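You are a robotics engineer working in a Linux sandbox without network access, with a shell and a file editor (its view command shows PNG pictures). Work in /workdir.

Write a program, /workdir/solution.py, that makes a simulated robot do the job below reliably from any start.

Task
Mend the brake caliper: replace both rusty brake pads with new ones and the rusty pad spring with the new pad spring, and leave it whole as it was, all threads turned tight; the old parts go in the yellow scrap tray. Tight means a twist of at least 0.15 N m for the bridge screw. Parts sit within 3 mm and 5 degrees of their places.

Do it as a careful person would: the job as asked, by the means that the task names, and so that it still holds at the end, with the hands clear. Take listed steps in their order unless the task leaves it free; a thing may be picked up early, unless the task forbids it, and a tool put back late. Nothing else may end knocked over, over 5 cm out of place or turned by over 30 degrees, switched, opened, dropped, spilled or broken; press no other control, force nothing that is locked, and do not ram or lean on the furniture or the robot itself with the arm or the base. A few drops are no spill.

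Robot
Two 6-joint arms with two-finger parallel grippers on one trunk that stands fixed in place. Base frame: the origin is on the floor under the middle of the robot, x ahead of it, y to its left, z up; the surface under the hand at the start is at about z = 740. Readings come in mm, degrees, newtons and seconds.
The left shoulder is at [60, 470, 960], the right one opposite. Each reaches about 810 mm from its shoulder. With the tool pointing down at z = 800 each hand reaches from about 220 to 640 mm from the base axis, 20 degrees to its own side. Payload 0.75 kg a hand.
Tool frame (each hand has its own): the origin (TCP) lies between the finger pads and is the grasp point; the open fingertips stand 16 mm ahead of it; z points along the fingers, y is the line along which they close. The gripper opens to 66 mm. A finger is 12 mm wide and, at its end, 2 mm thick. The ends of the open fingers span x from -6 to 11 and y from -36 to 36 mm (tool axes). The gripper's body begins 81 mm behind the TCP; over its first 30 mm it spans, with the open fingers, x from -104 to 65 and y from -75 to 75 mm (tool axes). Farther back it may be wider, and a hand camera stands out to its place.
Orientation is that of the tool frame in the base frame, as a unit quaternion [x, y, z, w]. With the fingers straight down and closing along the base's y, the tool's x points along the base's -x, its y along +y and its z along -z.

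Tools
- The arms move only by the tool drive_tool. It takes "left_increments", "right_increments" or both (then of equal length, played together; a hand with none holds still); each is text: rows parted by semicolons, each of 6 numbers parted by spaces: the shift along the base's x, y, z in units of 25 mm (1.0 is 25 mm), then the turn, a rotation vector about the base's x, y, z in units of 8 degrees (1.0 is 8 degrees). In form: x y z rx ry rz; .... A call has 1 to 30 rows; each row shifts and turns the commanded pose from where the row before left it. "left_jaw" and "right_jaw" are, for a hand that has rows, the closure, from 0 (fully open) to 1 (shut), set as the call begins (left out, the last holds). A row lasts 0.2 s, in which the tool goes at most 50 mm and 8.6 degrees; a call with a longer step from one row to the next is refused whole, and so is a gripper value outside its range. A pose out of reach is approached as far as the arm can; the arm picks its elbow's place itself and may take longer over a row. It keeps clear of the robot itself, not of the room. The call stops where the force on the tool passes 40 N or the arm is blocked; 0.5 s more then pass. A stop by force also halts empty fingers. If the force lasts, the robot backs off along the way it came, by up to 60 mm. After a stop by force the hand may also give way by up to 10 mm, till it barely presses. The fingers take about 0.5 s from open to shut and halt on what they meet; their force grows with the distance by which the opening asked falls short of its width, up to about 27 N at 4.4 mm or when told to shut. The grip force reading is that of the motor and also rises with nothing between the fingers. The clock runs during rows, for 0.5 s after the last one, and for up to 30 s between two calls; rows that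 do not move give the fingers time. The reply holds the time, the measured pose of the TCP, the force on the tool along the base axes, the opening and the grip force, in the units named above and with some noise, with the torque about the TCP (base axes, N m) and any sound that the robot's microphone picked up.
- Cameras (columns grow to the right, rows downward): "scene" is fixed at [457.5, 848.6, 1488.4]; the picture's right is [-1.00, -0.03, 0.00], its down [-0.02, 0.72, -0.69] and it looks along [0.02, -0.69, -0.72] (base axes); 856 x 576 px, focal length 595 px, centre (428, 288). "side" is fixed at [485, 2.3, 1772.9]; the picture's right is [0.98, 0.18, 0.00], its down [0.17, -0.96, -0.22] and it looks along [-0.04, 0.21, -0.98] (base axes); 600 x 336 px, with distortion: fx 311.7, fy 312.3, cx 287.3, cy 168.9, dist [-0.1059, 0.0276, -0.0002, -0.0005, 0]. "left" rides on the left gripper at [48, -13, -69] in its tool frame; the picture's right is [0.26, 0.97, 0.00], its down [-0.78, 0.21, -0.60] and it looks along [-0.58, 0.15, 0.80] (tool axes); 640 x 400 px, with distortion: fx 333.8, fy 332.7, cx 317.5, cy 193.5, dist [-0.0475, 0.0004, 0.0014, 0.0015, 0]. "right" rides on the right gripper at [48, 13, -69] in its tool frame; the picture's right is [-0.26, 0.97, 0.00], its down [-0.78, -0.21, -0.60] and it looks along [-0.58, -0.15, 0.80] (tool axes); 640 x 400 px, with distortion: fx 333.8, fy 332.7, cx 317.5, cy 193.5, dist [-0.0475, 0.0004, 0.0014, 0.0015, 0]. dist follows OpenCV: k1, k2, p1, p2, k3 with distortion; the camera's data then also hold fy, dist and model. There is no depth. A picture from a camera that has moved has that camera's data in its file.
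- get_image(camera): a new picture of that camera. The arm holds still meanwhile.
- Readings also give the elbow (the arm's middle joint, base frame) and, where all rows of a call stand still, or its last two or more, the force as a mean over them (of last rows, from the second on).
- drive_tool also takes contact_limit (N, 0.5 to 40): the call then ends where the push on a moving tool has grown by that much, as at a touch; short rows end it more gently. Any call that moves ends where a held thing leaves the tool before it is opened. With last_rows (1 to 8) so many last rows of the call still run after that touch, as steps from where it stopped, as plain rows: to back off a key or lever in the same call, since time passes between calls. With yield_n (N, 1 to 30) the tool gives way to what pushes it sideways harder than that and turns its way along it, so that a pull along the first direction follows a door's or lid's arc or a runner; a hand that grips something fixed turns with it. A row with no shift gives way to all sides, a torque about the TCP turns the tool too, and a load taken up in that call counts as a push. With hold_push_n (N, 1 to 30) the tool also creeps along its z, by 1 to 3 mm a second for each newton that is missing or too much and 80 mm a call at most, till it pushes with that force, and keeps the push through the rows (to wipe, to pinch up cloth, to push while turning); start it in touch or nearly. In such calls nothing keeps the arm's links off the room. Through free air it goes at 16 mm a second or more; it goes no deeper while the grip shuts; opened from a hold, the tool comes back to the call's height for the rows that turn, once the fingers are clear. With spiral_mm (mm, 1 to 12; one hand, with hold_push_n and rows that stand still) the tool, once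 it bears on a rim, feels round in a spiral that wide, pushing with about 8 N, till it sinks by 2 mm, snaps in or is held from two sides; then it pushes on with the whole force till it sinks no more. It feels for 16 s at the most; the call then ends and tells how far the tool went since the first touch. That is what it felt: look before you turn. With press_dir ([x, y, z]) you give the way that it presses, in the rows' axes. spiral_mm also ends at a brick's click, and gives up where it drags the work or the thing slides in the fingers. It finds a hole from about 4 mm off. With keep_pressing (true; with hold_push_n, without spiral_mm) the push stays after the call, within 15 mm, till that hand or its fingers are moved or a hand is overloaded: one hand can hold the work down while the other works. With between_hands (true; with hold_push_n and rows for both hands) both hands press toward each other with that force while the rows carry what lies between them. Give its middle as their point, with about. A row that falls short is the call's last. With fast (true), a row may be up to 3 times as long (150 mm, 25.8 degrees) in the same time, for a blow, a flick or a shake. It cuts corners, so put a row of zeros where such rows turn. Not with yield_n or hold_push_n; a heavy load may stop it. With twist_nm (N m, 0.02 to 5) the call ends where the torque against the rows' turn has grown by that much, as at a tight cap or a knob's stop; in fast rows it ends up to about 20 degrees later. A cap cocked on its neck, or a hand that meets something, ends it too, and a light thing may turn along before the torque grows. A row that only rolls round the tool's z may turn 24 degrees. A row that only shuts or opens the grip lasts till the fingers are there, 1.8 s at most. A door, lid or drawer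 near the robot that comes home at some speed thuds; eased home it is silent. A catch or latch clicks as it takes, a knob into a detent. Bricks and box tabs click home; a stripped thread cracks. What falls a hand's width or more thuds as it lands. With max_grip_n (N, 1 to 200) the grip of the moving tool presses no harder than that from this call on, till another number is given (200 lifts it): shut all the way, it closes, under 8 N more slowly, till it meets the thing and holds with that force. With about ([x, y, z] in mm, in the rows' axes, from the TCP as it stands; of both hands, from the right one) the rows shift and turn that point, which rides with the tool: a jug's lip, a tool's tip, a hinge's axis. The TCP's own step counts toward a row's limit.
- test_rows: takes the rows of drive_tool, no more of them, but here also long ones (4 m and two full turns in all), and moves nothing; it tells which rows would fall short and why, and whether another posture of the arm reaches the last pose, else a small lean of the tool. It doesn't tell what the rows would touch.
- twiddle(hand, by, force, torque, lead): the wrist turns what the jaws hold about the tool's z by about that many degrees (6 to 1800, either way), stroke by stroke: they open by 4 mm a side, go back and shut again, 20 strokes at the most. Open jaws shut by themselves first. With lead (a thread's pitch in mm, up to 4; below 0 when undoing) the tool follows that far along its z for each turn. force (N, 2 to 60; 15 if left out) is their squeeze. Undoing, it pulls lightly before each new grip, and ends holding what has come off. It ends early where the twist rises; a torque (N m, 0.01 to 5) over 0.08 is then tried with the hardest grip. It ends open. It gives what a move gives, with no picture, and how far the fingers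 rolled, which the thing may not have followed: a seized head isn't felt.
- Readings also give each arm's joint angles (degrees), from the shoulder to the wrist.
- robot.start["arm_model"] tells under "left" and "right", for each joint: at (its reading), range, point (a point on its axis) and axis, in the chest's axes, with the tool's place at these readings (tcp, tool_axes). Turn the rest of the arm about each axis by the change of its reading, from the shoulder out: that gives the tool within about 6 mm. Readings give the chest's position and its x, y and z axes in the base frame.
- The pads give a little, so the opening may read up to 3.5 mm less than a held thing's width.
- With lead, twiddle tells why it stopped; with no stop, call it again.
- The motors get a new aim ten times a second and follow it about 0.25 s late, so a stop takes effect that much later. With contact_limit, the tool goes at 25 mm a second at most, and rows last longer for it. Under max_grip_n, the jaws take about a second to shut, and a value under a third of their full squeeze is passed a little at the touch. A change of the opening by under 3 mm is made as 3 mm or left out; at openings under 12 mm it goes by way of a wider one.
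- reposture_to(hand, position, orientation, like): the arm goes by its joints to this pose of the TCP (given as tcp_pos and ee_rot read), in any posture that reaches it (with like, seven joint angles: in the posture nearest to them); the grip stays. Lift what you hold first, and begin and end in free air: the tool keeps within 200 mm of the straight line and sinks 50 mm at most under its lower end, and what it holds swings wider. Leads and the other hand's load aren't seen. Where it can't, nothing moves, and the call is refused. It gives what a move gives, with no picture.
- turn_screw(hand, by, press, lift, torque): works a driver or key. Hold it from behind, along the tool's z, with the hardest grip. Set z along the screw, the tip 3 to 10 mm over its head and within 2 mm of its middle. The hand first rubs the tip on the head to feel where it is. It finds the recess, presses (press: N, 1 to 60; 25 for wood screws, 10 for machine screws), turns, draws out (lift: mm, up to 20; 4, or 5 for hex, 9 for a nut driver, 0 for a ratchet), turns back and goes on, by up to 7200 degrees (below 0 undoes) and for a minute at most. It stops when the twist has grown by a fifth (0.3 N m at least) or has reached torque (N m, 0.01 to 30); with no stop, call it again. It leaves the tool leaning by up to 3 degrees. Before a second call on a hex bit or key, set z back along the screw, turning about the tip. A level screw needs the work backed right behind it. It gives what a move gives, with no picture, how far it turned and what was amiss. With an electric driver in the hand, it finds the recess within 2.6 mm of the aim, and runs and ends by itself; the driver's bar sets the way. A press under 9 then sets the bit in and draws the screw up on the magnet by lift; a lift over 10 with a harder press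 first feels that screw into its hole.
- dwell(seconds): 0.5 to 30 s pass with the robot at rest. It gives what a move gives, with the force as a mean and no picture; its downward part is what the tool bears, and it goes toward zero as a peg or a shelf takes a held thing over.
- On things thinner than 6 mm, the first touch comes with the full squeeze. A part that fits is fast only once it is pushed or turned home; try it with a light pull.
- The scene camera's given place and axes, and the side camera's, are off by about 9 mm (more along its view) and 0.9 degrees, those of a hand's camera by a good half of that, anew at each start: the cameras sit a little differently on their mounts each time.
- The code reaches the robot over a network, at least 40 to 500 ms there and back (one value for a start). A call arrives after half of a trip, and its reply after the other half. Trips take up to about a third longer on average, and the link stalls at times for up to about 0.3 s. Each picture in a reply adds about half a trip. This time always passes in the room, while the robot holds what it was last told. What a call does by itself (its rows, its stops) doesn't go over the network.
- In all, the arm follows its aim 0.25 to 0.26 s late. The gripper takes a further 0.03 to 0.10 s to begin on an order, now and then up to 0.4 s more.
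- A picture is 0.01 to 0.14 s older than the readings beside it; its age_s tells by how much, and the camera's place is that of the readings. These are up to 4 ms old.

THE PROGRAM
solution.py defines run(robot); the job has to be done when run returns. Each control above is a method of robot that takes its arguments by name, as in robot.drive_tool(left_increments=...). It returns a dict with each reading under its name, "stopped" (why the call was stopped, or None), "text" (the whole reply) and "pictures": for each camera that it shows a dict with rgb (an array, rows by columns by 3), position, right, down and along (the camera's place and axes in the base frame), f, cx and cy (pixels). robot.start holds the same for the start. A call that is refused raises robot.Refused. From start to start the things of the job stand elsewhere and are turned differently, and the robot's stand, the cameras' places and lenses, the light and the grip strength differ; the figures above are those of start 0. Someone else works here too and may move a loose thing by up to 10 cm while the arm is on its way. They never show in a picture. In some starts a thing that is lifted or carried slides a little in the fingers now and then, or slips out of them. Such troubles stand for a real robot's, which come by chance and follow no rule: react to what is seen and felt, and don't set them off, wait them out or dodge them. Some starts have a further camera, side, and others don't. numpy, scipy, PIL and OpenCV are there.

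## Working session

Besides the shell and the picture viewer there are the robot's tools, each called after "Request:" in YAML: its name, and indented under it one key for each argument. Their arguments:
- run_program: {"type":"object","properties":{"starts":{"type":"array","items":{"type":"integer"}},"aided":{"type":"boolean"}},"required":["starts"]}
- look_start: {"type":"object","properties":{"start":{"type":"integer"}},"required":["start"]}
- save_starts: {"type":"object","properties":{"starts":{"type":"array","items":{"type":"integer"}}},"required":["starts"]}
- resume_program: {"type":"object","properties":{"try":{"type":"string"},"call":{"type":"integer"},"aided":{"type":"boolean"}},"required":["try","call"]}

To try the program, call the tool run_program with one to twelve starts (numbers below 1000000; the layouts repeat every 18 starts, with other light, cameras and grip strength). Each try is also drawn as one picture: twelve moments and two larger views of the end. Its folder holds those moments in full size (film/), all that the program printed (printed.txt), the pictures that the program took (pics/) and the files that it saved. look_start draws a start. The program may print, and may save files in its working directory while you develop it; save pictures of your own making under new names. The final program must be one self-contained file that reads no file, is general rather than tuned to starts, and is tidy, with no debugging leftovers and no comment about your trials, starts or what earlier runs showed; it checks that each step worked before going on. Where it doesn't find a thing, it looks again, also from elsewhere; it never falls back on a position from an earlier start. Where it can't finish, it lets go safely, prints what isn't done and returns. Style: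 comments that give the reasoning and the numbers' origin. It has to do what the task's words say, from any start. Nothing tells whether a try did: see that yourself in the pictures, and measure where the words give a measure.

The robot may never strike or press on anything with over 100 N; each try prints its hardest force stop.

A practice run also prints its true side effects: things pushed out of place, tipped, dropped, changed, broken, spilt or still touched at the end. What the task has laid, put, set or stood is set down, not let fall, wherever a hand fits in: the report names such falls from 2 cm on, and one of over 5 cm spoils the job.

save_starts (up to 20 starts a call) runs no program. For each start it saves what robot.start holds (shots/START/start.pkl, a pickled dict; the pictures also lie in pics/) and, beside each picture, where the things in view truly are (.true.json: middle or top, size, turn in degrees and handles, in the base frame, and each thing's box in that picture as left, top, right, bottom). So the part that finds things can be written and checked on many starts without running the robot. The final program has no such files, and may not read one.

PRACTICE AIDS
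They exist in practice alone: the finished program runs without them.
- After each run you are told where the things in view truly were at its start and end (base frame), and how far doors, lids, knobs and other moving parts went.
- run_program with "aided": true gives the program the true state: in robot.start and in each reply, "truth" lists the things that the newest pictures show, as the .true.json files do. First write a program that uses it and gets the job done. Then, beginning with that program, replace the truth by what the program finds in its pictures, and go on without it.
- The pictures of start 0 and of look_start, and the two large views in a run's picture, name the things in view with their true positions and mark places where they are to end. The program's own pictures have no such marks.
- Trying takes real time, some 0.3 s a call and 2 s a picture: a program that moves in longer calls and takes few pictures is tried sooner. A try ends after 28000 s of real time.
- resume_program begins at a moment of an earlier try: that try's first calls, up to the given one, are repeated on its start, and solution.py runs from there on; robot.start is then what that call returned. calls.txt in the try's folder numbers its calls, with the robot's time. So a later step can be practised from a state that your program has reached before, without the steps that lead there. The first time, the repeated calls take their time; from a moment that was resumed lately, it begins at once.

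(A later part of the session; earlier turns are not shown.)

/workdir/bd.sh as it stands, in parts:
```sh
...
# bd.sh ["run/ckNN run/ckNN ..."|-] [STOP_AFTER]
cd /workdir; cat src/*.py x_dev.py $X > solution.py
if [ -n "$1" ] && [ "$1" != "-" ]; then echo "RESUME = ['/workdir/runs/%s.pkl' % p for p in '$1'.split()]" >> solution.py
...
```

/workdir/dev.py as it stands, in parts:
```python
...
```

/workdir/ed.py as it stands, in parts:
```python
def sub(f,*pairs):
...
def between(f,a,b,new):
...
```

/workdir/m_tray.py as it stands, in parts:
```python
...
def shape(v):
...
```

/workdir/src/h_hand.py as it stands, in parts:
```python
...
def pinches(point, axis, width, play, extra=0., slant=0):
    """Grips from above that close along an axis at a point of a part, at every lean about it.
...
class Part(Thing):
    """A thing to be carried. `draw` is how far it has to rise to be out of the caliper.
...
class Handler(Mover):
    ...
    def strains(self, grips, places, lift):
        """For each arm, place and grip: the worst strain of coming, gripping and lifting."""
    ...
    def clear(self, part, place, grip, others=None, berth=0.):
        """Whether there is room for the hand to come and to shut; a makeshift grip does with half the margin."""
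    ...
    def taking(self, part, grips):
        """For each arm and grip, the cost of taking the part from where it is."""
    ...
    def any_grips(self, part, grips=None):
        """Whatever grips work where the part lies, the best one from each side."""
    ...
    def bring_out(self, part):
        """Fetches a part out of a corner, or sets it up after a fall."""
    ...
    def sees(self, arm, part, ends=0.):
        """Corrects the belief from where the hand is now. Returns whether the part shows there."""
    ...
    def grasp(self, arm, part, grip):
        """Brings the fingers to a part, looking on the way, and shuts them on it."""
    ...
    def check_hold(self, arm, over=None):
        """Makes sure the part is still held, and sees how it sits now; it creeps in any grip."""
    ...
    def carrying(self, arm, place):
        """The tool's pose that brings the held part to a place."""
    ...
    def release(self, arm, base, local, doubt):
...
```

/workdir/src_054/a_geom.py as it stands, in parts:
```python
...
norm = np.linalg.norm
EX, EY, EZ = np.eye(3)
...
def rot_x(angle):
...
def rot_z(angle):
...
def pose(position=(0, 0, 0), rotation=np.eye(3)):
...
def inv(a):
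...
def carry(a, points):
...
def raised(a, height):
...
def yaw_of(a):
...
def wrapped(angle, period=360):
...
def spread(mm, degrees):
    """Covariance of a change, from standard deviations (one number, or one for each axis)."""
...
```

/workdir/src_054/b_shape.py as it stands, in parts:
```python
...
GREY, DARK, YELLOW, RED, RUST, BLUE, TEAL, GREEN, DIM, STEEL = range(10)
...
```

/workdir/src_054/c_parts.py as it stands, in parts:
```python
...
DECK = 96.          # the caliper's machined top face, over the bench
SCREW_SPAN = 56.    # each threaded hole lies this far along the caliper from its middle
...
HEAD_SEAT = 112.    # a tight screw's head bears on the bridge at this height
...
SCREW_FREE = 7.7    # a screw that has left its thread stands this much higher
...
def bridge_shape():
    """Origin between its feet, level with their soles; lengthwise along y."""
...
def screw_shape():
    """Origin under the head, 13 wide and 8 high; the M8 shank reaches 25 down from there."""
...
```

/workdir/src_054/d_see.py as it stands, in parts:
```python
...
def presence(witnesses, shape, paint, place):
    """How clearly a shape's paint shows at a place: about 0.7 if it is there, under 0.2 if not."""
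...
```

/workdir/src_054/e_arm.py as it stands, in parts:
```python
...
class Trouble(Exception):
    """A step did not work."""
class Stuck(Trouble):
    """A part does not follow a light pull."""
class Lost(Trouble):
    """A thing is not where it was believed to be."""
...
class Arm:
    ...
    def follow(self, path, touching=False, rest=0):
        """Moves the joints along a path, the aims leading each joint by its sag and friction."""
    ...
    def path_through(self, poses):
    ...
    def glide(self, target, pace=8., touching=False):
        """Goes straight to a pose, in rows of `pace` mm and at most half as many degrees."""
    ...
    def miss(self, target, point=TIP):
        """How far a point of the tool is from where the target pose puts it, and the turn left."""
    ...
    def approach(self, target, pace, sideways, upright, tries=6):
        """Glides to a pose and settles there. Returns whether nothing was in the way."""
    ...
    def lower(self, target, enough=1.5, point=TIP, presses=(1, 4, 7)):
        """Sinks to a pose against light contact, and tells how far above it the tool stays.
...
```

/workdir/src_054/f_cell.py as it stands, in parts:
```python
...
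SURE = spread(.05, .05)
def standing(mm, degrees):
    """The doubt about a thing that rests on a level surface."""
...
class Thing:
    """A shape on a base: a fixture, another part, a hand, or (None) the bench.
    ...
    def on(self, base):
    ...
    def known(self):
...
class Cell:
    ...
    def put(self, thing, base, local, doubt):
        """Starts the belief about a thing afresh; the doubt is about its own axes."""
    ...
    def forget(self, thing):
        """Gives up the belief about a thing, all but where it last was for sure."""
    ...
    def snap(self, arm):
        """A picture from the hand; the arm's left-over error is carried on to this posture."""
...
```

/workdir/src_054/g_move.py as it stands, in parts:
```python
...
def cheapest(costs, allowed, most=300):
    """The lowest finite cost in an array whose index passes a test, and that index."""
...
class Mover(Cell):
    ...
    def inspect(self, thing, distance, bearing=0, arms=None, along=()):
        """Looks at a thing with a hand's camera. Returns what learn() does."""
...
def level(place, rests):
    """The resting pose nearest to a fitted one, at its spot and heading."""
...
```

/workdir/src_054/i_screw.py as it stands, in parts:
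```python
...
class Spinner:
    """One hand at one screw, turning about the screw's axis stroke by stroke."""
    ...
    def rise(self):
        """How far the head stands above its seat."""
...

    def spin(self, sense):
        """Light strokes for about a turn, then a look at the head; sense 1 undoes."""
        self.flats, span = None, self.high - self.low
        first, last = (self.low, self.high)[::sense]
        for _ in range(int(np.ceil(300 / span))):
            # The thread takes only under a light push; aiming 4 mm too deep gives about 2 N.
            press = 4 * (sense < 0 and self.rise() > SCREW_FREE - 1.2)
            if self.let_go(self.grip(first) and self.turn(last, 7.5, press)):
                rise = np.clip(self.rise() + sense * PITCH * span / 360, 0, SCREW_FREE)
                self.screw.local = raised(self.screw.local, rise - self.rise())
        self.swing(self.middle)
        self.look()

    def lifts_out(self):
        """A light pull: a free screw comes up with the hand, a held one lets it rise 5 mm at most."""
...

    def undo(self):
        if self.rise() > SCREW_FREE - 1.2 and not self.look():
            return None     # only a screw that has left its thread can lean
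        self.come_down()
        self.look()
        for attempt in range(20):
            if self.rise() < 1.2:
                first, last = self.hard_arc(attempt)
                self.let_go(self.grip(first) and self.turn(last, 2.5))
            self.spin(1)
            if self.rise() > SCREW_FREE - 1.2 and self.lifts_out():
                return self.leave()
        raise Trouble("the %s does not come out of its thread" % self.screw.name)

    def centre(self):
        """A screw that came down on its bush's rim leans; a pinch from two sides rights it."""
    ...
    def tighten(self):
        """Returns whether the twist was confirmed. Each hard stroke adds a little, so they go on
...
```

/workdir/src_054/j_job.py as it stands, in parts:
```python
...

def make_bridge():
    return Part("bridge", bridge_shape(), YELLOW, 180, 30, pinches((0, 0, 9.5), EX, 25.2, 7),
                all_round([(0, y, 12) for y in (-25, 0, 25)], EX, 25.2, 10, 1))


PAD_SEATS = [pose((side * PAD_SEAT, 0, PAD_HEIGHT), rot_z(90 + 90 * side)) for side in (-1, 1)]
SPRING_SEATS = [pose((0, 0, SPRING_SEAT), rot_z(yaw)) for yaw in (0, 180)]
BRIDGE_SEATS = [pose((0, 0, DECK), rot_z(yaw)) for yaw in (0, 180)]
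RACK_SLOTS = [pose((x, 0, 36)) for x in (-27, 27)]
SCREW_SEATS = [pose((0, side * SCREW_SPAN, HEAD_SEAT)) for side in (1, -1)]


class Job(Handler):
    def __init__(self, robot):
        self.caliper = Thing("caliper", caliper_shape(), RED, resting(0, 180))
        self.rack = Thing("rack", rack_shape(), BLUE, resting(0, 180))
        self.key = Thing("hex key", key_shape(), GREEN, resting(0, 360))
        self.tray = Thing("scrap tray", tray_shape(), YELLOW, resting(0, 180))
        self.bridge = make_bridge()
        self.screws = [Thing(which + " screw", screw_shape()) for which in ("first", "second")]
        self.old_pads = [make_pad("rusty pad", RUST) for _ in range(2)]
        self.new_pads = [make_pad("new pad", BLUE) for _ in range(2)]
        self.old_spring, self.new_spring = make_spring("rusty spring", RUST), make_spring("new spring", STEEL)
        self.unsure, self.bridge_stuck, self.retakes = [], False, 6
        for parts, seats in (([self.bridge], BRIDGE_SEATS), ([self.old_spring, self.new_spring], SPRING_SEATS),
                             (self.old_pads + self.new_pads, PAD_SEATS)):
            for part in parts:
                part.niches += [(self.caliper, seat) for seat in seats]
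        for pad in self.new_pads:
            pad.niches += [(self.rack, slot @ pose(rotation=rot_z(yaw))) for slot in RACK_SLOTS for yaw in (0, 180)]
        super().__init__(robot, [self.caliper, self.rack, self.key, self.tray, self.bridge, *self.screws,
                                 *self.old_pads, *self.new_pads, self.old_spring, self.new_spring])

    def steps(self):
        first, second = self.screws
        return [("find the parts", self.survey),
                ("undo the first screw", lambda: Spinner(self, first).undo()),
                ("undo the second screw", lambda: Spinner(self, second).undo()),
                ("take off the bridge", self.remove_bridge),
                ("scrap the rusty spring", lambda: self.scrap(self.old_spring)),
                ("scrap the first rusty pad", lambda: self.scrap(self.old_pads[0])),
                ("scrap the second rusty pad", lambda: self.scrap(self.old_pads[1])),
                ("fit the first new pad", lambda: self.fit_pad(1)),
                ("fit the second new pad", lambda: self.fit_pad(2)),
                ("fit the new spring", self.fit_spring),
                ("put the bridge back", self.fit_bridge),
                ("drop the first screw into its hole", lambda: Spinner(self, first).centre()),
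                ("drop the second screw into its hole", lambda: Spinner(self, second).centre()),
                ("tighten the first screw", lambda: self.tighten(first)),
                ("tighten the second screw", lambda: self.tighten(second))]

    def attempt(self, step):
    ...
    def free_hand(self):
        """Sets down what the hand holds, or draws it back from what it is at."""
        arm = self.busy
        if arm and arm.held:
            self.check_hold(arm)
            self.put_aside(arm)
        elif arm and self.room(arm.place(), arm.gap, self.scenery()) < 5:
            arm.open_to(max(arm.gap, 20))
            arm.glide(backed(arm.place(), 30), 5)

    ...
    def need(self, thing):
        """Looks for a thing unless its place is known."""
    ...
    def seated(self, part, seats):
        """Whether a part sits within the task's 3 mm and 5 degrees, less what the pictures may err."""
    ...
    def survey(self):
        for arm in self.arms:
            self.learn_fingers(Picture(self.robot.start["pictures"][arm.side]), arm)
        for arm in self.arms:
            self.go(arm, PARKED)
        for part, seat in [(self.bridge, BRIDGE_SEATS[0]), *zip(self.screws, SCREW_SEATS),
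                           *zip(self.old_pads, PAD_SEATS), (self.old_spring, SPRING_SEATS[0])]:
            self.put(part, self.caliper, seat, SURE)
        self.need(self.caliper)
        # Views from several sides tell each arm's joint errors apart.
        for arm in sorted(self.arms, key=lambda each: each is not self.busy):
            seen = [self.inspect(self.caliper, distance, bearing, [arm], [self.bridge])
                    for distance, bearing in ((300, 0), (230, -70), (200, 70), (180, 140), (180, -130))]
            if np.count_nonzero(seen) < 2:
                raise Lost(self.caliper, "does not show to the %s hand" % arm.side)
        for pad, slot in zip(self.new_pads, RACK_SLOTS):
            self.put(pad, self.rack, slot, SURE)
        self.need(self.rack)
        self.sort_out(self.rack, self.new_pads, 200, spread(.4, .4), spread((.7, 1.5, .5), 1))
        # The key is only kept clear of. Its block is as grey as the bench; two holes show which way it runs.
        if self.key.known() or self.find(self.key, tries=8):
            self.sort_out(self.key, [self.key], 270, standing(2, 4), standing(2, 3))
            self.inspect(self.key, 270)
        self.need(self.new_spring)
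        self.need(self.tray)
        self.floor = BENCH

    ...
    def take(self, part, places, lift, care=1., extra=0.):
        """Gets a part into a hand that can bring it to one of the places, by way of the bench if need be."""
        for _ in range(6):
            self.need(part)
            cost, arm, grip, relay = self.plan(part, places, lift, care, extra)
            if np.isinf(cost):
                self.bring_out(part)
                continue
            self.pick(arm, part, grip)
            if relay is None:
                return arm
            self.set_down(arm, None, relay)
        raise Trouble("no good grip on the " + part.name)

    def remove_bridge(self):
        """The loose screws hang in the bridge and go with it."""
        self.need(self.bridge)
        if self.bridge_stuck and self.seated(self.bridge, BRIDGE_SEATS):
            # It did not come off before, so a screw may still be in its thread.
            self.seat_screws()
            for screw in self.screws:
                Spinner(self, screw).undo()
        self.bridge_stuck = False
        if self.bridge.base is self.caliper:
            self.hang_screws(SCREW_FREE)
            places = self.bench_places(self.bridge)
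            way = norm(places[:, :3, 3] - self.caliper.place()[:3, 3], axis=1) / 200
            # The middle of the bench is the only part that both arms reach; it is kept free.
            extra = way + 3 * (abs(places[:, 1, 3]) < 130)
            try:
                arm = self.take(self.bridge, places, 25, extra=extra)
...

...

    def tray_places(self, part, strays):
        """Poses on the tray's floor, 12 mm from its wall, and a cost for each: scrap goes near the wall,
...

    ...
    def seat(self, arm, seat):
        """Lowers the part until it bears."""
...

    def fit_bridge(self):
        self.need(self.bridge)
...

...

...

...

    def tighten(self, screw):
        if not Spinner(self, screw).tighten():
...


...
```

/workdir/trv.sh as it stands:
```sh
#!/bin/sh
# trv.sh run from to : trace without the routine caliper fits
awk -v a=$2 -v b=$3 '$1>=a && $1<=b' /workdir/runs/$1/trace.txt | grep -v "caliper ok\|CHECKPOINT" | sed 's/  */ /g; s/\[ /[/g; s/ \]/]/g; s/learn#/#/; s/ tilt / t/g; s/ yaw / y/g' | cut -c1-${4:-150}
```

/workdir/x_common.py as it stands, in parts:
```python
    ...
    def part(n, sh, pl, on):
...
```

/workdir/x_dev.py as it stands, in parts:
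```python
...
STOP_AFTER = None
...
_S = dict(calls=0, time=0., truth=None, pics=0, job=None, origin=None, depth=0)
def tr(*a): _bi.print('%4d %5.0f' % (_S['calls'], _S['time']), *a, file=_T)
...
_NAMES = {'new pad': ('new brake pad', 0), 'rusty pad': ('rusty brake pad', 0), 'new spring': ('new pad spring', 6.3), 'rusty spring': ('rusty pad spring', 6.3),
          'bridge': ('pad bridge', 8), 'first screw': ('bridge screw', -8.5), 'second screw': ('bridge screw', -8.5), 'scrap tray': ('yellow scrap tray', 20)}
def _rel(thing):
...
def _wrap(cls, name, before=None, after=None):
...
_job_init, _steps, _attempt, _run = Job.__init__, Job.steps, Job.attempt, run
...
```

Request:
resume_program:
  try: "054_start1"
  call: 206
  aided: true

```text
start 1: the program ran to its end; ended at 678 s after 111 calls; force stops 0; side effects: none; picture: runs/056_start1/film.png
truly, at the start (base frame, mm): new brake pad middle [498.0, -410.0, 776.0], turned -90.0 degrees; new brake pad middle [552.0, -410.0, 776.0], turned -90.0 degrees; new pad spring middle [593.0, -133.0, 746.0], turned -68.0 degrees; pad bridge middle [475.0, -150.0, 844.0], turned -90.0 degrees; bridge screw middle [475.0, -94.0, 843.0], turned -90.0 degrees; bridge screw middle [475.0, -206.0, 843.0], turned -90.0 degrees; rusty brake pad middle [456.0, -150.0, 816.0], turned -90.0 degrees; rusty brake pad middle [494.0, -150.0, 816.0], turned 90.0 degrees; rusty pad spring middle [475.0, -150.0, 836.0], turned -90.0 degrees; scrap top [485.0, 130.0, 744.0], turned -88.0 degrees; green t-handle hex key middle [320.0, -464.0, 800.0], turned -180.0 degrees; yellow scrap tray middle [485.0, 130.0, 760.0], turned -88.0 degrees
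truly, at the end (base frame, mm): new brake pad middle [498.0, -410.0, 776.0], turned -90.0 degrees; new brake pad middle [552.0, -410.0, 776.0], turned -90.0 degrees; new pad spring middle [593.0, -133.0, 746.0], turned -68.0 degrees; pad bridge middle [494.0, -258.0, 838.0], turned 110.0 degrees; bridge screw middle [513.0, -311.0, 829.0], turned -126.0 degrees; bridge screw middle [475.0, -206.0, 848.0], turned 164.0 degrees; rusty brake pad middle [457.0, -150.0, 816.0], turned -90.0 degrees; rusty brake pad middle [494.0, -150.0, 816.0], turned 90.0 degrees; rusty pad spring middle [475.0, -150.0, 836.0], turned -90.0 degrees; scrap top [485.0, 130.0, 744.0], turned -88.0 degrees; green t-handle hex key middle [320.0, -464.0, 800.0], turned -180.0 degrees
1.  -1. 107.] y-90 t3;  screw [  0.  56. 111.] y31 t0;  screw [  0. -56. 108.] y171 t0; F [16.1, 13.2, -2.7]
281 629s   tilt 6 miss [ 0.2 -0.7  3.3 -0.1  0.  -0.1] bridge [ -1.  -1. 108.] y-90 t3;  screw [  0.  56. 111.] y31 t0;  screw [  0. -56. 108.] y171 t0; F [18.1, 14.8, -4.6]
284 632s   tilt 9 miss [ 0.9 -2.   2.2 -0.  -0.3 -0.4] bridge [ -2.  -1. 112.] y-90 t4;  screw [ -1.  56. 115.] y34 t3;  screw [  0. -56. 108.] y171 t0; F [3.2, 2.8, -9.8]
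287 634s   settled bridge [  0.  -1. 114.] y-91 t8;  screw [  2.  55. 121.] y33 t8;  screw [  0. -56. 108.] y171 t0; F [16.4, 11.4, -2.4]
289 635s   at -10 miss [-1.2 -0.8  1.  -0.3 -0.  -0.1] bridge [ 10.  -2. 113.] y-101 t7;  screw [ 21.  53. 119.] y23 t7;  screw [  0. -56. 108.] y171 t0; F [-9.6, -5.0, 1.1]
291 638s   at -40 miss [-1.3 -0.7  0.9 -0.3  0.2 -0.4] bridge [ 35. -14. 113.] y-130 t7;  screw [ 73.  28. 120.] y-7 t7;  screw [  0. -56. 108.] y171 t0; F [-8.9, -4.7, -0.2]
293 641s   at -80 miss [-2.1  1.9  2.5 -0.2 -0.1  0.6] bridge [ 54. -48. 111.] y-171 t6;  screw [110. -41. 117.] y-48 t6;  screw [  0. -56. 108.] y171 t0; F [16.1, 10.6, -4.4]
295 646s   at -160 miss [ 0.3  2.   0.6  0.1 -0.6  0.6] bridge [  17. -109.  113.] y109 t6;  screw [  34. -163.  119.] y-128 t6;  screw [  0. -56. 108.] y171 t0; F [8.4, 4.4, -6.4]
297 649s   tilt 0 miss [-0.3  1.1  0.4 -0.1 -0.1  0. ] bridge [  19. -110.  103.] y109 t3;  screw [  36. -163.  100.] y-127 t3;  screw [  0. -56. 108.] y171 t0; F [14.3, 7.0, -4.2]
299 651s   tilt -6 miss [ 0.8 -0.1 -0.5 -0.  -0.1  0. ] bridge [  18. -109.   99.] y109 t7;  screw [  35. -162.   92.] y-127 t7;  screw [  0. -56. 108.] y171 t0; F [9.3, 5.1, -2.8]
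301 654s   tilt -12 miss [-1.1 -1.2 -2.6 -0.5  0.3 -0.9] bridge [  19. -108.   97.] y110 t9;  screw [  38. -161.   88.] y-126 t9;  screw [  0. -56. 108.] y164 t0; F [2.8, 1.1, 11.3]
307 660s   released bridge [  19. -108.   98.] y110 t8;  screw [  38. -161.   89.] y-126 t8;  screw [  0. -56. 108.] y164 t0; F [1.1, 1.2, -7.6]
310 663s   seen at [  20.4 -108.6   96.2] yaw -160 tilt 7 ERR [ 1.4 -0.6 -1.8] yaw 0 tilt 8 bridge [  19. -108.   98.] y110 t8;  screw [  38. -161.   89.] y-126 t8;  screw [  0. -56. 108.] y164 t0; F [1.3, -0.4, -6.6]
313 669s   seen at [  20.3 -108.5   96.3] yaw -160 tilt 7 ERR [ 1.3 -0.5 -1.7] yaw 0 tilt 8 bridge [  19. -108.   98.] y110 t8;  screw [  38. -161.   89.] y-126 t8;  screw [  0. -56. 108.] y164 t0; F [-6.0, -0.9, 0.4]
313 669s The caliper is mended.
calls 316 pics 28 sim 678s real 119s cpu 9s
```

View /workdir/shots/6/pics/000_scene.png

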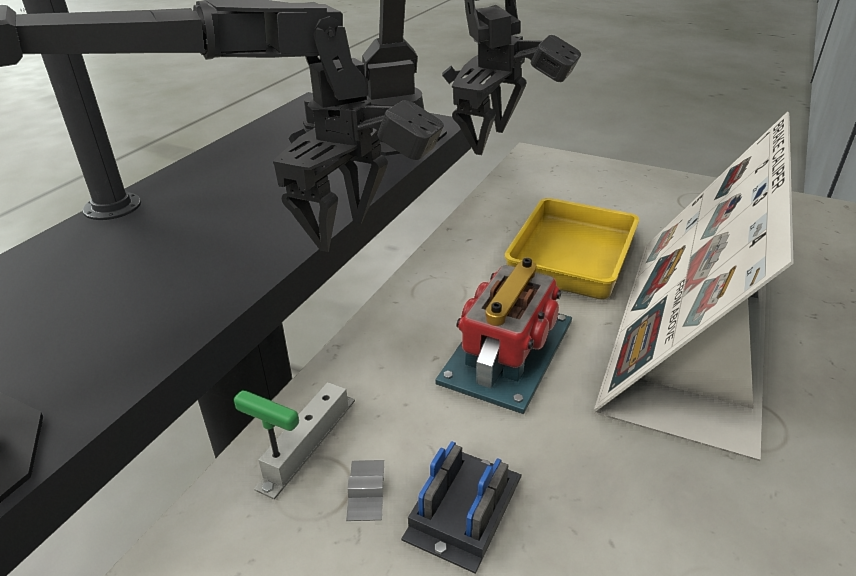

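```bash
cd /workdir && ./trv.sh 056_start1 255 320 170 | cut -c1-170 | head -50; n=$(grep -c learn runs/056_start1/trace.txt); python3 fv.py 056_start1:$((n-1)) 056_start1:$((n-2)) 056_start1:$((n-3))
```

```text
 255 589 shut 11.8 force 28
 257 599 stroke ok gap 11.5 flats None rise 3.2
 261 606 #11 p7 r second screw ok 41/0.98 d 0.3/0.0 at [-0. -56.1 108.1] y-0 t0 ERR [-0. -0.1 0.1] y-81 t0
 261 606 ## rise 4.6
 262 609 ## swing
 262 609 ## plan 0.4 -160 right
 265 614 #13 p8 r bridge ok 66/0.96 d 0.1/0.0 at [-0. 0. 104.] y-0 t0 ERR [-0. 0. -0.] y-0 t0
 268 616 #15 p9 r bridge ok 125/0.98 d 0.0/0.0 at [-0. -0. 104.] y-0 t0 ERR [-0. -0. -0.] y-0 t0
 269 618 settle True 0 [-0.9 0.6 1.4 0.1 0. -0.2]
 270 618 #17 p10 r bridge ok 113/0.94 d 0.2/0.0 at [0. -0. 104.] y0 t0 ERR [0. -0. 0.] y0 t0
 273 622 settle False 2 [0.2 -0.7 -1.8 0.1 -0.1 0.4]
 274 624 shut 25.1 force 29
 275 624 ## gripped bridge [0. 0. 104.] y-90 t0; screw [0. 56. 111.] y31 t0; screw [0. -56. 108.] y171 t0; F [4.2, 3.6, -0.3]
 278 626 ## t3 miss [0.2 -0. 0.4 0. -0.1 -0.1] bridge [-1. -1. 107.] y-90 t3; screw [0. 56. 111.] y31 t0; screw [0. -56. 108.] y171 t0; F [16.1, 13.2, -2.7]
 281 629 ## t6 miss [0.2 -0.7 3.3 -0.1 0. -0.1] bridge [-1. -1. 108.] y-90 t3; screw [0. 56. 111.] y31 t0; screw [0. -56. 108.] y171 t0; F [18.1, 14.8, -4.6]
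 284 632 ## t9 miss [0.9 -2. 2.2 -0. -0.3 -0.4] bridge [-2. -1. 112.] y-90 t4; screw [-1. 56. 115.] y34 t3; screw [0. -56. 108.] y171 t0; F [3.2, 2.8, -9.8]
 285 632 #19 p15 r bridge ok 41/1.00 d 0.4/3.2 at [-1.7 -0.6 112.9] y1 t6 ERR [0.3 0.4 0.9] y1 t4
 286 634 settle True 1 [-0.6 -0.6 -0.5 0.3 0.3 -0.1]
 287 634 ## settled bridge [0. -1. 114.] y-91 t8; screw [2. 55. 121.] y33 t8; screw [0. -56. 108.] y171 t0; F [16.4, 11.4, -2.4]
 289 635 ## at -10 miss [-1.2 -0.8 1. -0.3 -0. -0.1] bridge [10. -2. 113.] y-101 t7; screw [21. 53. 119.] y23 t7; screw [0. -56. 108.] y171 t0; F [-9.6, -5.0, 1.1]
 291 638 ## at -40 miss [-1.3 -0.7 0.9 -0.3 0.2 -0.4] bridge [35. -14. 113.] y-130 t7; screw [73. 28. 120.] y-7 t7; screw [0. -56. 108.] y171 t0; F [-8.9, -4.7, -0.2]
 293 641 ## at -80 miss [-2.1 1.9 2.5 -0.2 -0.1 0.6] bridge [54. -48. 111.] y-171 t6; screw [110. -41. 117.] y-48 t6; screw [0. -56. 108.] y171 t0; F [16.1, 10.6, -4.4]
 295 646 ## at -160 miss [0.3 2. 0.6 0.1 -0.6 0.6] bridge [17. -109. 113.] y109 t6; screw [34. -163. 119.] y-128 t6; screw [0. -56. 108.] y171 t0; F [8.4, 4.4, -6.4]
 297 649 ## t0 miss [-0.3 1.1 0.4 -0.1 -0.1 0.] bridge [19. -110. 103.] y109 t3; screw [36. -163. 100.] y-127 t3; screw [0. -56. 108.] y171 t0; F [14.3, 7.0, -4.2]
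 299 651 ## t-6 miss [0.8 -0.1 -0.5 -0. -0.1 0.] bridge [18. -109. 99.] y109 t7; screw [35. -162. 92.] y-127 t7; screw [0. -56. 108.] y171 t0; F [9.3, 5.1, -2.8]
 301 654 ## t-12 miss [-1.1 -1.2 -2.6 -0.5 0.3 -0.9] bridge [19. -108. 97.] y110 t9; screw [38. -161. 88.] y-126 t9; screw [0. -56. 108.] y164 t0; F [2.8, 1.1, 11.3]
 301 654 release at [20.6 -109. 97.5] y-159 t12 ERR [1.6 -1. 0.5] y1 t9 lead [0.1 1. 0.7 -0.2 -0.4 1.1]
 307 660 ## released bridge [19. -108. 98.] y110 t8; screw [38. -161. 89.] y-126 t8; screw [0. -56. 108.] y164 t0; F [1.1, 1.2, -7.6]
 309 663 #20 p25 r bridge ok 119/0.98 d 2.1/5.6 at [20.4 -108.6 96.2] y-160 t7 ERR [1.4 -0.6 -1.8] y0 t8
 310 663 ## seen at [20.4 -108.6 96.2] y-160 t7 ERR [1.4 -0.6 -1.8] y0 t8 bridge [19. -108. 98.] y110 t8; screw [38. -161. 89.] y-126 t8; screw [0. -56. 108.] y164 t0; F 
 312 669 #21 p27 r bridge ok 124/0.99 d 0.4/0.7 at [20.3 -108.5 96.3] y-160 t7 ERR [1.3 -0.5 -1.7] y0 t8
 313 669 ## seen at [20.3 -108.5 96.3] y-160 t7 ERR [1.3 -0.5 -1.7] y0 t8 bridge [19. -108. 98.] y110 t8; screw [38. -161. 89.] y-126 t8; screw [0. -56. 108.] y164 t0; F 
 313 669 ## The caliper is mended.
```

View /workdir/v/fv.png

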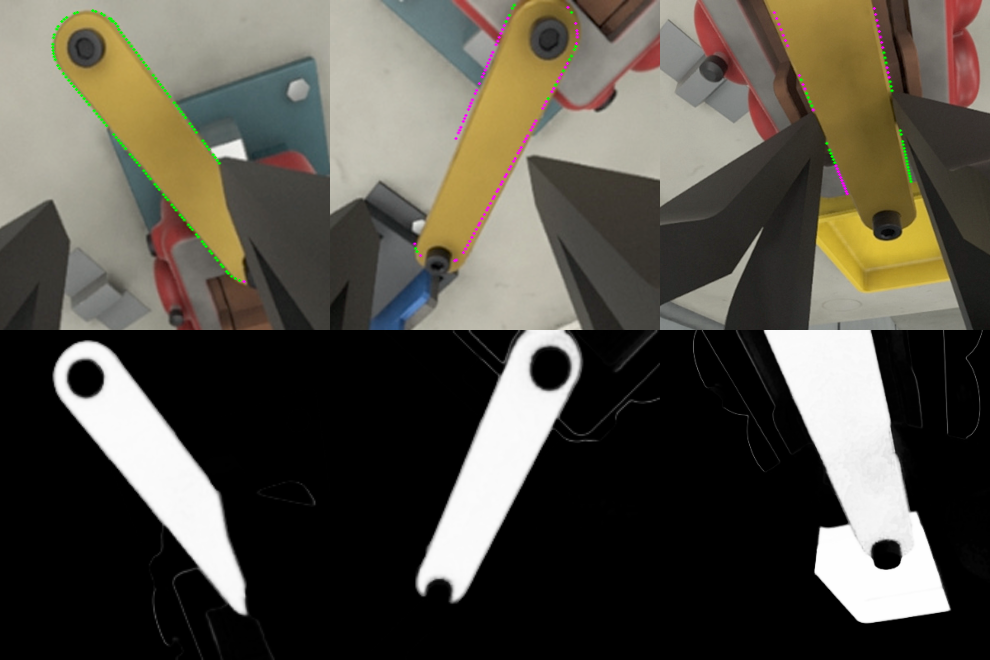

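```bash
cd /workdir && python3 - <<'E'
from ed import *
f='src/j_job.py'
between(f,'def make_bridge():','PAD_SEATS =','''def make_bridge():
    return Part("bridge", bridge_shape(), YELLOW, 180, 0, pinches((0, 0, 9.5), EX, 25.2, 7), [])


def hinged(angle, tilt=0., lift=0.):
    """The bridge in the caliper's axes: swung about the hinge screw, its far end tilted up, and lifted."""
    return pose((0, SCREW_SPAN, DECK + lift), rot_z(angle) @ rot_x(-tilt)) @ pose((0, -SCREW_SPAN, 0))


def hinged_aloft(angle):
    """As far up as the hinge's play allows; the loose screw's tip is then 7 mm over its bush."""
    return hinged(angle, 9, 3)


def hinged_at_rest(angle):
    """Beside the caliper, the bridge rocks on the rim of its foot and droops by the same play."""
    return hinged(angle) if abs(wrapped(angle)) < 45 else hinged(angle, -8, 2)


''')
sub(f,'''BRIDGE_SEATS = [pose((0, 0, DECK), rot_z(yaw)) for yaw in (0, 180)]
''','',
'''        self.screws = [Thing(which + " screw", screw_shape()) for which in ("first", "second")]
''','''        self.screws = self.hinge, self.far_screw = [Thing(name, screw_shape()) for name in ("hinge screw", "far screw")]
''',
'''        for parts, seats in (([self.bridge], BRIDGE_SEATS), ([self.old_spring, self.new_spring], SPRING_SEATS),
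                             (self.old_pads + self.new_pads, PAD_SEATS)):
''','''        for parts, seats in (([self.old_spring, self.new_spring], SPRING_SEATS),
                             (self.old_pads + self.new_pads, PAD_SEATS)):
''',
'''        first, second = self.screws
''','',
'''                ("undo the first screw", lambda: Spinner(self, first).undo()),
                ("undo the second screw", lambda: Spinner(self, second).undo()),
                ("take off the bridge", self.remove_bridge),
''','''                ("undo the far screw", lambda: Spinner(self, self.far_screw).undo()),
                ("loosen the hinge screw", lambda: Spinner(self, self.hinge).undo(wholly=False)),
                ("swing the bridge aside", self.open_bridge),
''',
'''                ("put the bridge back", self.fit_bridge),
                ("drop the first screw into its hole", lambda: Spinner(self, first).centre()),
                ("drop the second screw into its hole", lambda: Spinner(self, second).centre()),
                ("tighten the first screw", lambda: self.tighten(first)),
                ("tighten the second screw", lambda: self.tighten(second))]
''','''                ("swing the bridge back", self.close_bridge),
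                ("drop the far screw into its hole", lambda: Spinner(self, self.far_screw).centre()),
                ("tighten the far screw", lambda: self.tighten(self.far_screw)),
                ("tighten the hinge screw", lambda: self.tighten(self.hinge))]
''',
'''        if arm and arm.held:
            self.check_hold(arm)
''','''        if arm and arm.held is self.bridge:
            self.lay_bridge(arm)
        elif arm and arm.held:
            self.check_hold(arm)
''',
'''[(self.bridge, BRIDGE_SEATS[0]), *zip(self.screws, SCREW_SEATS),''','''[(self.bridge, hinged(0)), *zip(self.screws, SCREW_SEATS),''',
'''        self.need(self.caliper)
''','''        self.need(self.caliper)
        # Its two ends are alike. The one nearer to a shoulder is to be the hinge, and is called +y.
        places = [self.caliper.place() @ pose(rotation=rot_z(yaw)) for yaw in (0, 180)]
        place = min(places, key=lambda each: min(norm((each @ SCREW_SEATS[0])[:3, 3] - arm.shoulder)
                                                 for arm in self.arms))
        self.put(self.caliper, None, level(place, self.caliper.rests), standing(10, 3))
''')
between(f,'    def remove_bridge(self):','    def tray_places(','''    def see_bridge(self):
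        """Makes sure where the bridge is. If it has slipped or been struck, it has only swung about its screw."""
        if self.bridge.known() and self.inspect(self.bridge, 180, 70):
            return
        self.forget(self.bridge)
        witnesses = self.witnesses(self.hinge.place()[:3, 3])
        local = max(map(hinged_at_rest, range(-180, 180, 3)),
                    key=lambda each: presence(witnesses, self.bridge.shape, YELLOW, self.caliper.place() @ each))
        self.put(self.bridge, self.caliper, local, spread(3, 4))
        if not sum(self.inspect(self.bridge, 200, bearing) for bearing in (-50, 50)):
            raise Lost(self.bridge, "does not show on its screw")

    def swing_bridge(self, goals, extra=0.):
        """Lifts the bridge and swings it to whichever of these angles suits an arm best. Returns that arm."""
        bridge, start = self.bridge, yaw_of(self.bridge.on(self.caliper))
        arcs = [np.linspace(start, goal, int(abs(goal - start) / 4) + 2) for goal in goals]
        places = [self.caliper.place() @ np.array([*map(hinged_aloft, arc), hinged_at_rest(arc[-1])]) for arc in arcs]
        costs = np.array([self.strains(bridge.grips, each, 0).max(1) + len(each) / 25 for each in places])
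        costs += self.taking(bridge, bridge.grips)[:, 0] / 2 + np.reshape(extra, (-1, 1, 1))
        _, index = cheapest(costs, lambda k, a, g: self.clear(bridge, places[k][-1], bridge.grips[g]))
        if index is None:
            raise Lost(bridge, "lies where no hand can swing it")
        arc, arm, grip = arcs[index[0]], self.arms[index[1]], bridge.grips[index[2]]
        self.put(self.far_screw, bridge, raised(SCREW_SEATS[1], -DECK), SURE)
        self.grasp(arm, bridge, grip)
        tools = [self.carrying(arm, self.caliper.place() @ hinged_aloft(angle)) for angle in arc]
        for press in (1, 3, 5):
            arm.glide(raised(tools[0], press), 2, touching=True)
            if arm.miss(tools[0])[2] < 1:
                break
        if arm.miss(tools[0])[2] > 3.5:
            raise Stuck("the bridge does not lift")
        # The push upward is kept, since the arm sags as it moves on.
        arm.follow(arm.path_through([raised(tool, 1.5) for tool in tools[1:]]), touching=True)
        if norm(arm.miss(tools[-1])[:2]) > 8:
            raise Trouble("the bridge does not swing freely")
        return arm

    def lay_bridge(self, arm):
        """Lets the bridge down at the angle that it has."""
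        local = hinged_at_rest(yaw_of(self.bridge.on(self.caliper)))
        arm.lower(self.carrying(arm, self.caliper.place() @ local), 2, presses=(0, 2))
        self.release(arm, self.caliper, local, spread(2, 3))

    def overhang(self, local, part):
        """A cost for how far the bridge, in this pose, stands in the way of a hand that comes for a part."""
        points = carry(self.caliper.place() @ local, self.bridge.shape.spots[::5])
        return 10 * max(0, 1 - norm((points - part.place()[:3, 3])[:, :2], axis=1).min() / 90)

    def open_bridge(self, part=None):
        """Swings the bridge off the window, and out of the way of a part; at first that is the new spring.

        It is not carried off, since its loose screws would scatter if it slipped. From 135
        degrees on it leaves 8 mm beside the pads."""
        self.see_bridge()
        if self.bridge_stuck and self.bridge_seated():
            # It did not lift before, so a screw may not be out far enough.
            self.stand_far_screw()
            Spinner(self, self.far_screw).undo()
            Spinner(self, self.hinge).undo(wholly=False)
        goals, self.bridge_stuck = [sense * angle for sense in (1, -1) for angle in range(140, 221, 20)], True
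        arm = self.swing_bridge(goals, [self.overhang(hinged(goal), part or self.new_spring) for goal in goals])
        self.bridge_stuck = False
        self.lay_bridge(arm)
        self.see_bridge()
        if abs(yaw_of(self.bridge.on(self.caliper))) < 130:
            raise Trouble("the bridge is still near the window")

''')
between(f,'    def fit_bridge(self):','    def tighten(self, screw):','''    def close_bridge(self):
        self.see_bridge()
        if not self.bridge_seated():
            arm = self.swing_bridge((-360, 0, 360))

            def tool(*posture):
                return self.carrying(arm, self.caliper.place() @ hinged(*posture))

            self.check_hold(arm, self.caliper)
            arm.approach(tool(0, 7, 3), 2, .8, 1.5, tries=3)
            arm.lower(tool(0), 1, presses=(1, 3))
            # Its hollow foot goes over a bush 4 mm high with 0.5 mm of play; a degree is 2 mm there.
            angles = np.outer((1, 1.5, 2), np.sin(np.radians(range(30, 361, 30)))).ravel()
            arm.follow(arm.path_through([tool(angle, -1, -3) for angle in angles]), touching=True)
            self.release(arm, self.caliper, hinged(0), spread(1.5, 2))
            if not (self.sees(arm, self.bridge, .3) + self.inspect(self.bridge, 170, 90, [arm])
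                    and self.bridge_seated()):
                raise Trouble("the bridge does not sit down")
        self.put(self.bridge, self.caliper, hinged(0), spread(.5, .5))
        self.stand_far_screw()

    def bridge_seated(self):
        """Whether both feet are down; on top of its bush, one would stand 4 mm high."""
        feet = carry(self.bridge.on(self.caliper) @ inv(hinged(0)), [seat[:3, 3] for seat in SCREW_SEATS])
        return self.seated(self.bridge, [hinged(0)]) and feet[:, 2].max() < HEAD_SEAT + 2.3

    def stand_far_screw(self):
        """With the bridge down, the far screw stands loose on its thread."""
        self.put(self.far_screw, self.caliper, raised(SCREW_SEATS[1], SCREW_FREE), spread(.3, 1))

''')
sub(f,'''            if np.isinf(cost):
                self.bring_out(part)
''','''            if np.isinf(cost):
                if not self.any_grips(part) and self.overhang(self.bridge.on(self.caliper), part) > 3:
                    self.open_bridge(part)
                self.bring_out(part)
''')
f='src/i_screw.py'
sub(f,'''    def spin(self, sense):
        """Light strokes for about a turn, then a look at the head; sense 1 undoes."""''','''    def spin(self, sense, highest=np.inf):
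        """Light strokes for about a turn, then a look at the head; sense 1 undoes."""''',
'''        for _ in range(int(np.ceil(300 / span))):
''','''        for _ in range(int(np.ceil(300 / span))):
            if self.rise() > highest:
                break
''',
'''    def undo(self):
''','''    def undo(self, wholly=True):
        """Turns the screw out of its thread, or only half way, so that the bridge can lift by 3 mm."""
''',
'''            self.spin(1)
            if self.rise() > SCREW_FREE - 1.2 and self.lifts_out():
''','''            self.spin(1, np.inf if wholly else 4.3)
            if self.rise() > (SCREW_FREE - 1.2 if wholly else 4) and (not wholly or self.lifts_out()):
''')
sub('x_dev.py',"""'first screw': ('bridge screw', -8.5), 'second screw'""","""'hinge screw': ('bridge screw', -8.5), 'far screw'""")
E
cat > x_sw.py <<'E'


# ---- practice only: swings the bridge out and back ----
def _tell(job, what):
    job.snap(job.busy)
    tr('TELL', what, *['%s %s y%.0f t%s;' % (t['name'][-6:], np.array(t['centre']) - _S['origin'], t['yaw'], t.get('tilt')) for t in _S['truth'] if t['name'] in ('pad bridge', 'bridge screw')])
_wrap(Job, 'swing_bridge', None, lambda r, self, *a: _tell(self, 'swung miss %s' % r.miss(self.carrying(r, self.caliper.place() @ hinged_aloft(yaw_of(self.bridge.on(self.caliper)))))))
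_wrap(Job, 'stand_far_screw', None, lambda r, self: _tell(self, 'closed'))
_wrap(Job, 'bridge_seated', None, lambda r, self: tr('feet', r, carry(self.bridge.on(self.caliper) @ inv(hinged(0)), [seat[:3, 3] for seat in SCREW_SEATS])[:, 2] - HEAD_SEAT))
def _sw_steps(self):
    st = _steps(self); _S['k'] = _S.get('first', 0); return (st[:4] + [st[10], st[11], st[3]] * CYC + st[10:STOP_AFTER])[_S['k']:]
Job.steps = _sw_steps
CYC = 2
E
X=x_sw.py ./bd.sh - 12; grep -n "hang_screws\|BRIDGE_SEATS\|seat_screws\|riders" src/*.py
```

```text
src/f_cell.py:83:    def riders(self, thing):
src/g_move.py:76:        load = self.riders(arm.held) if arm.held else []
src/h_hand.py:107:        others = self.scenery(without=self.riders(part)) if others is None else others
src/h_hand.py:155:        others = self.scenery(without=self.riders(part))
src/h_hand.py:360:        others, trials, least = self.scenery(arm, self.riders(part)), [], 20
```

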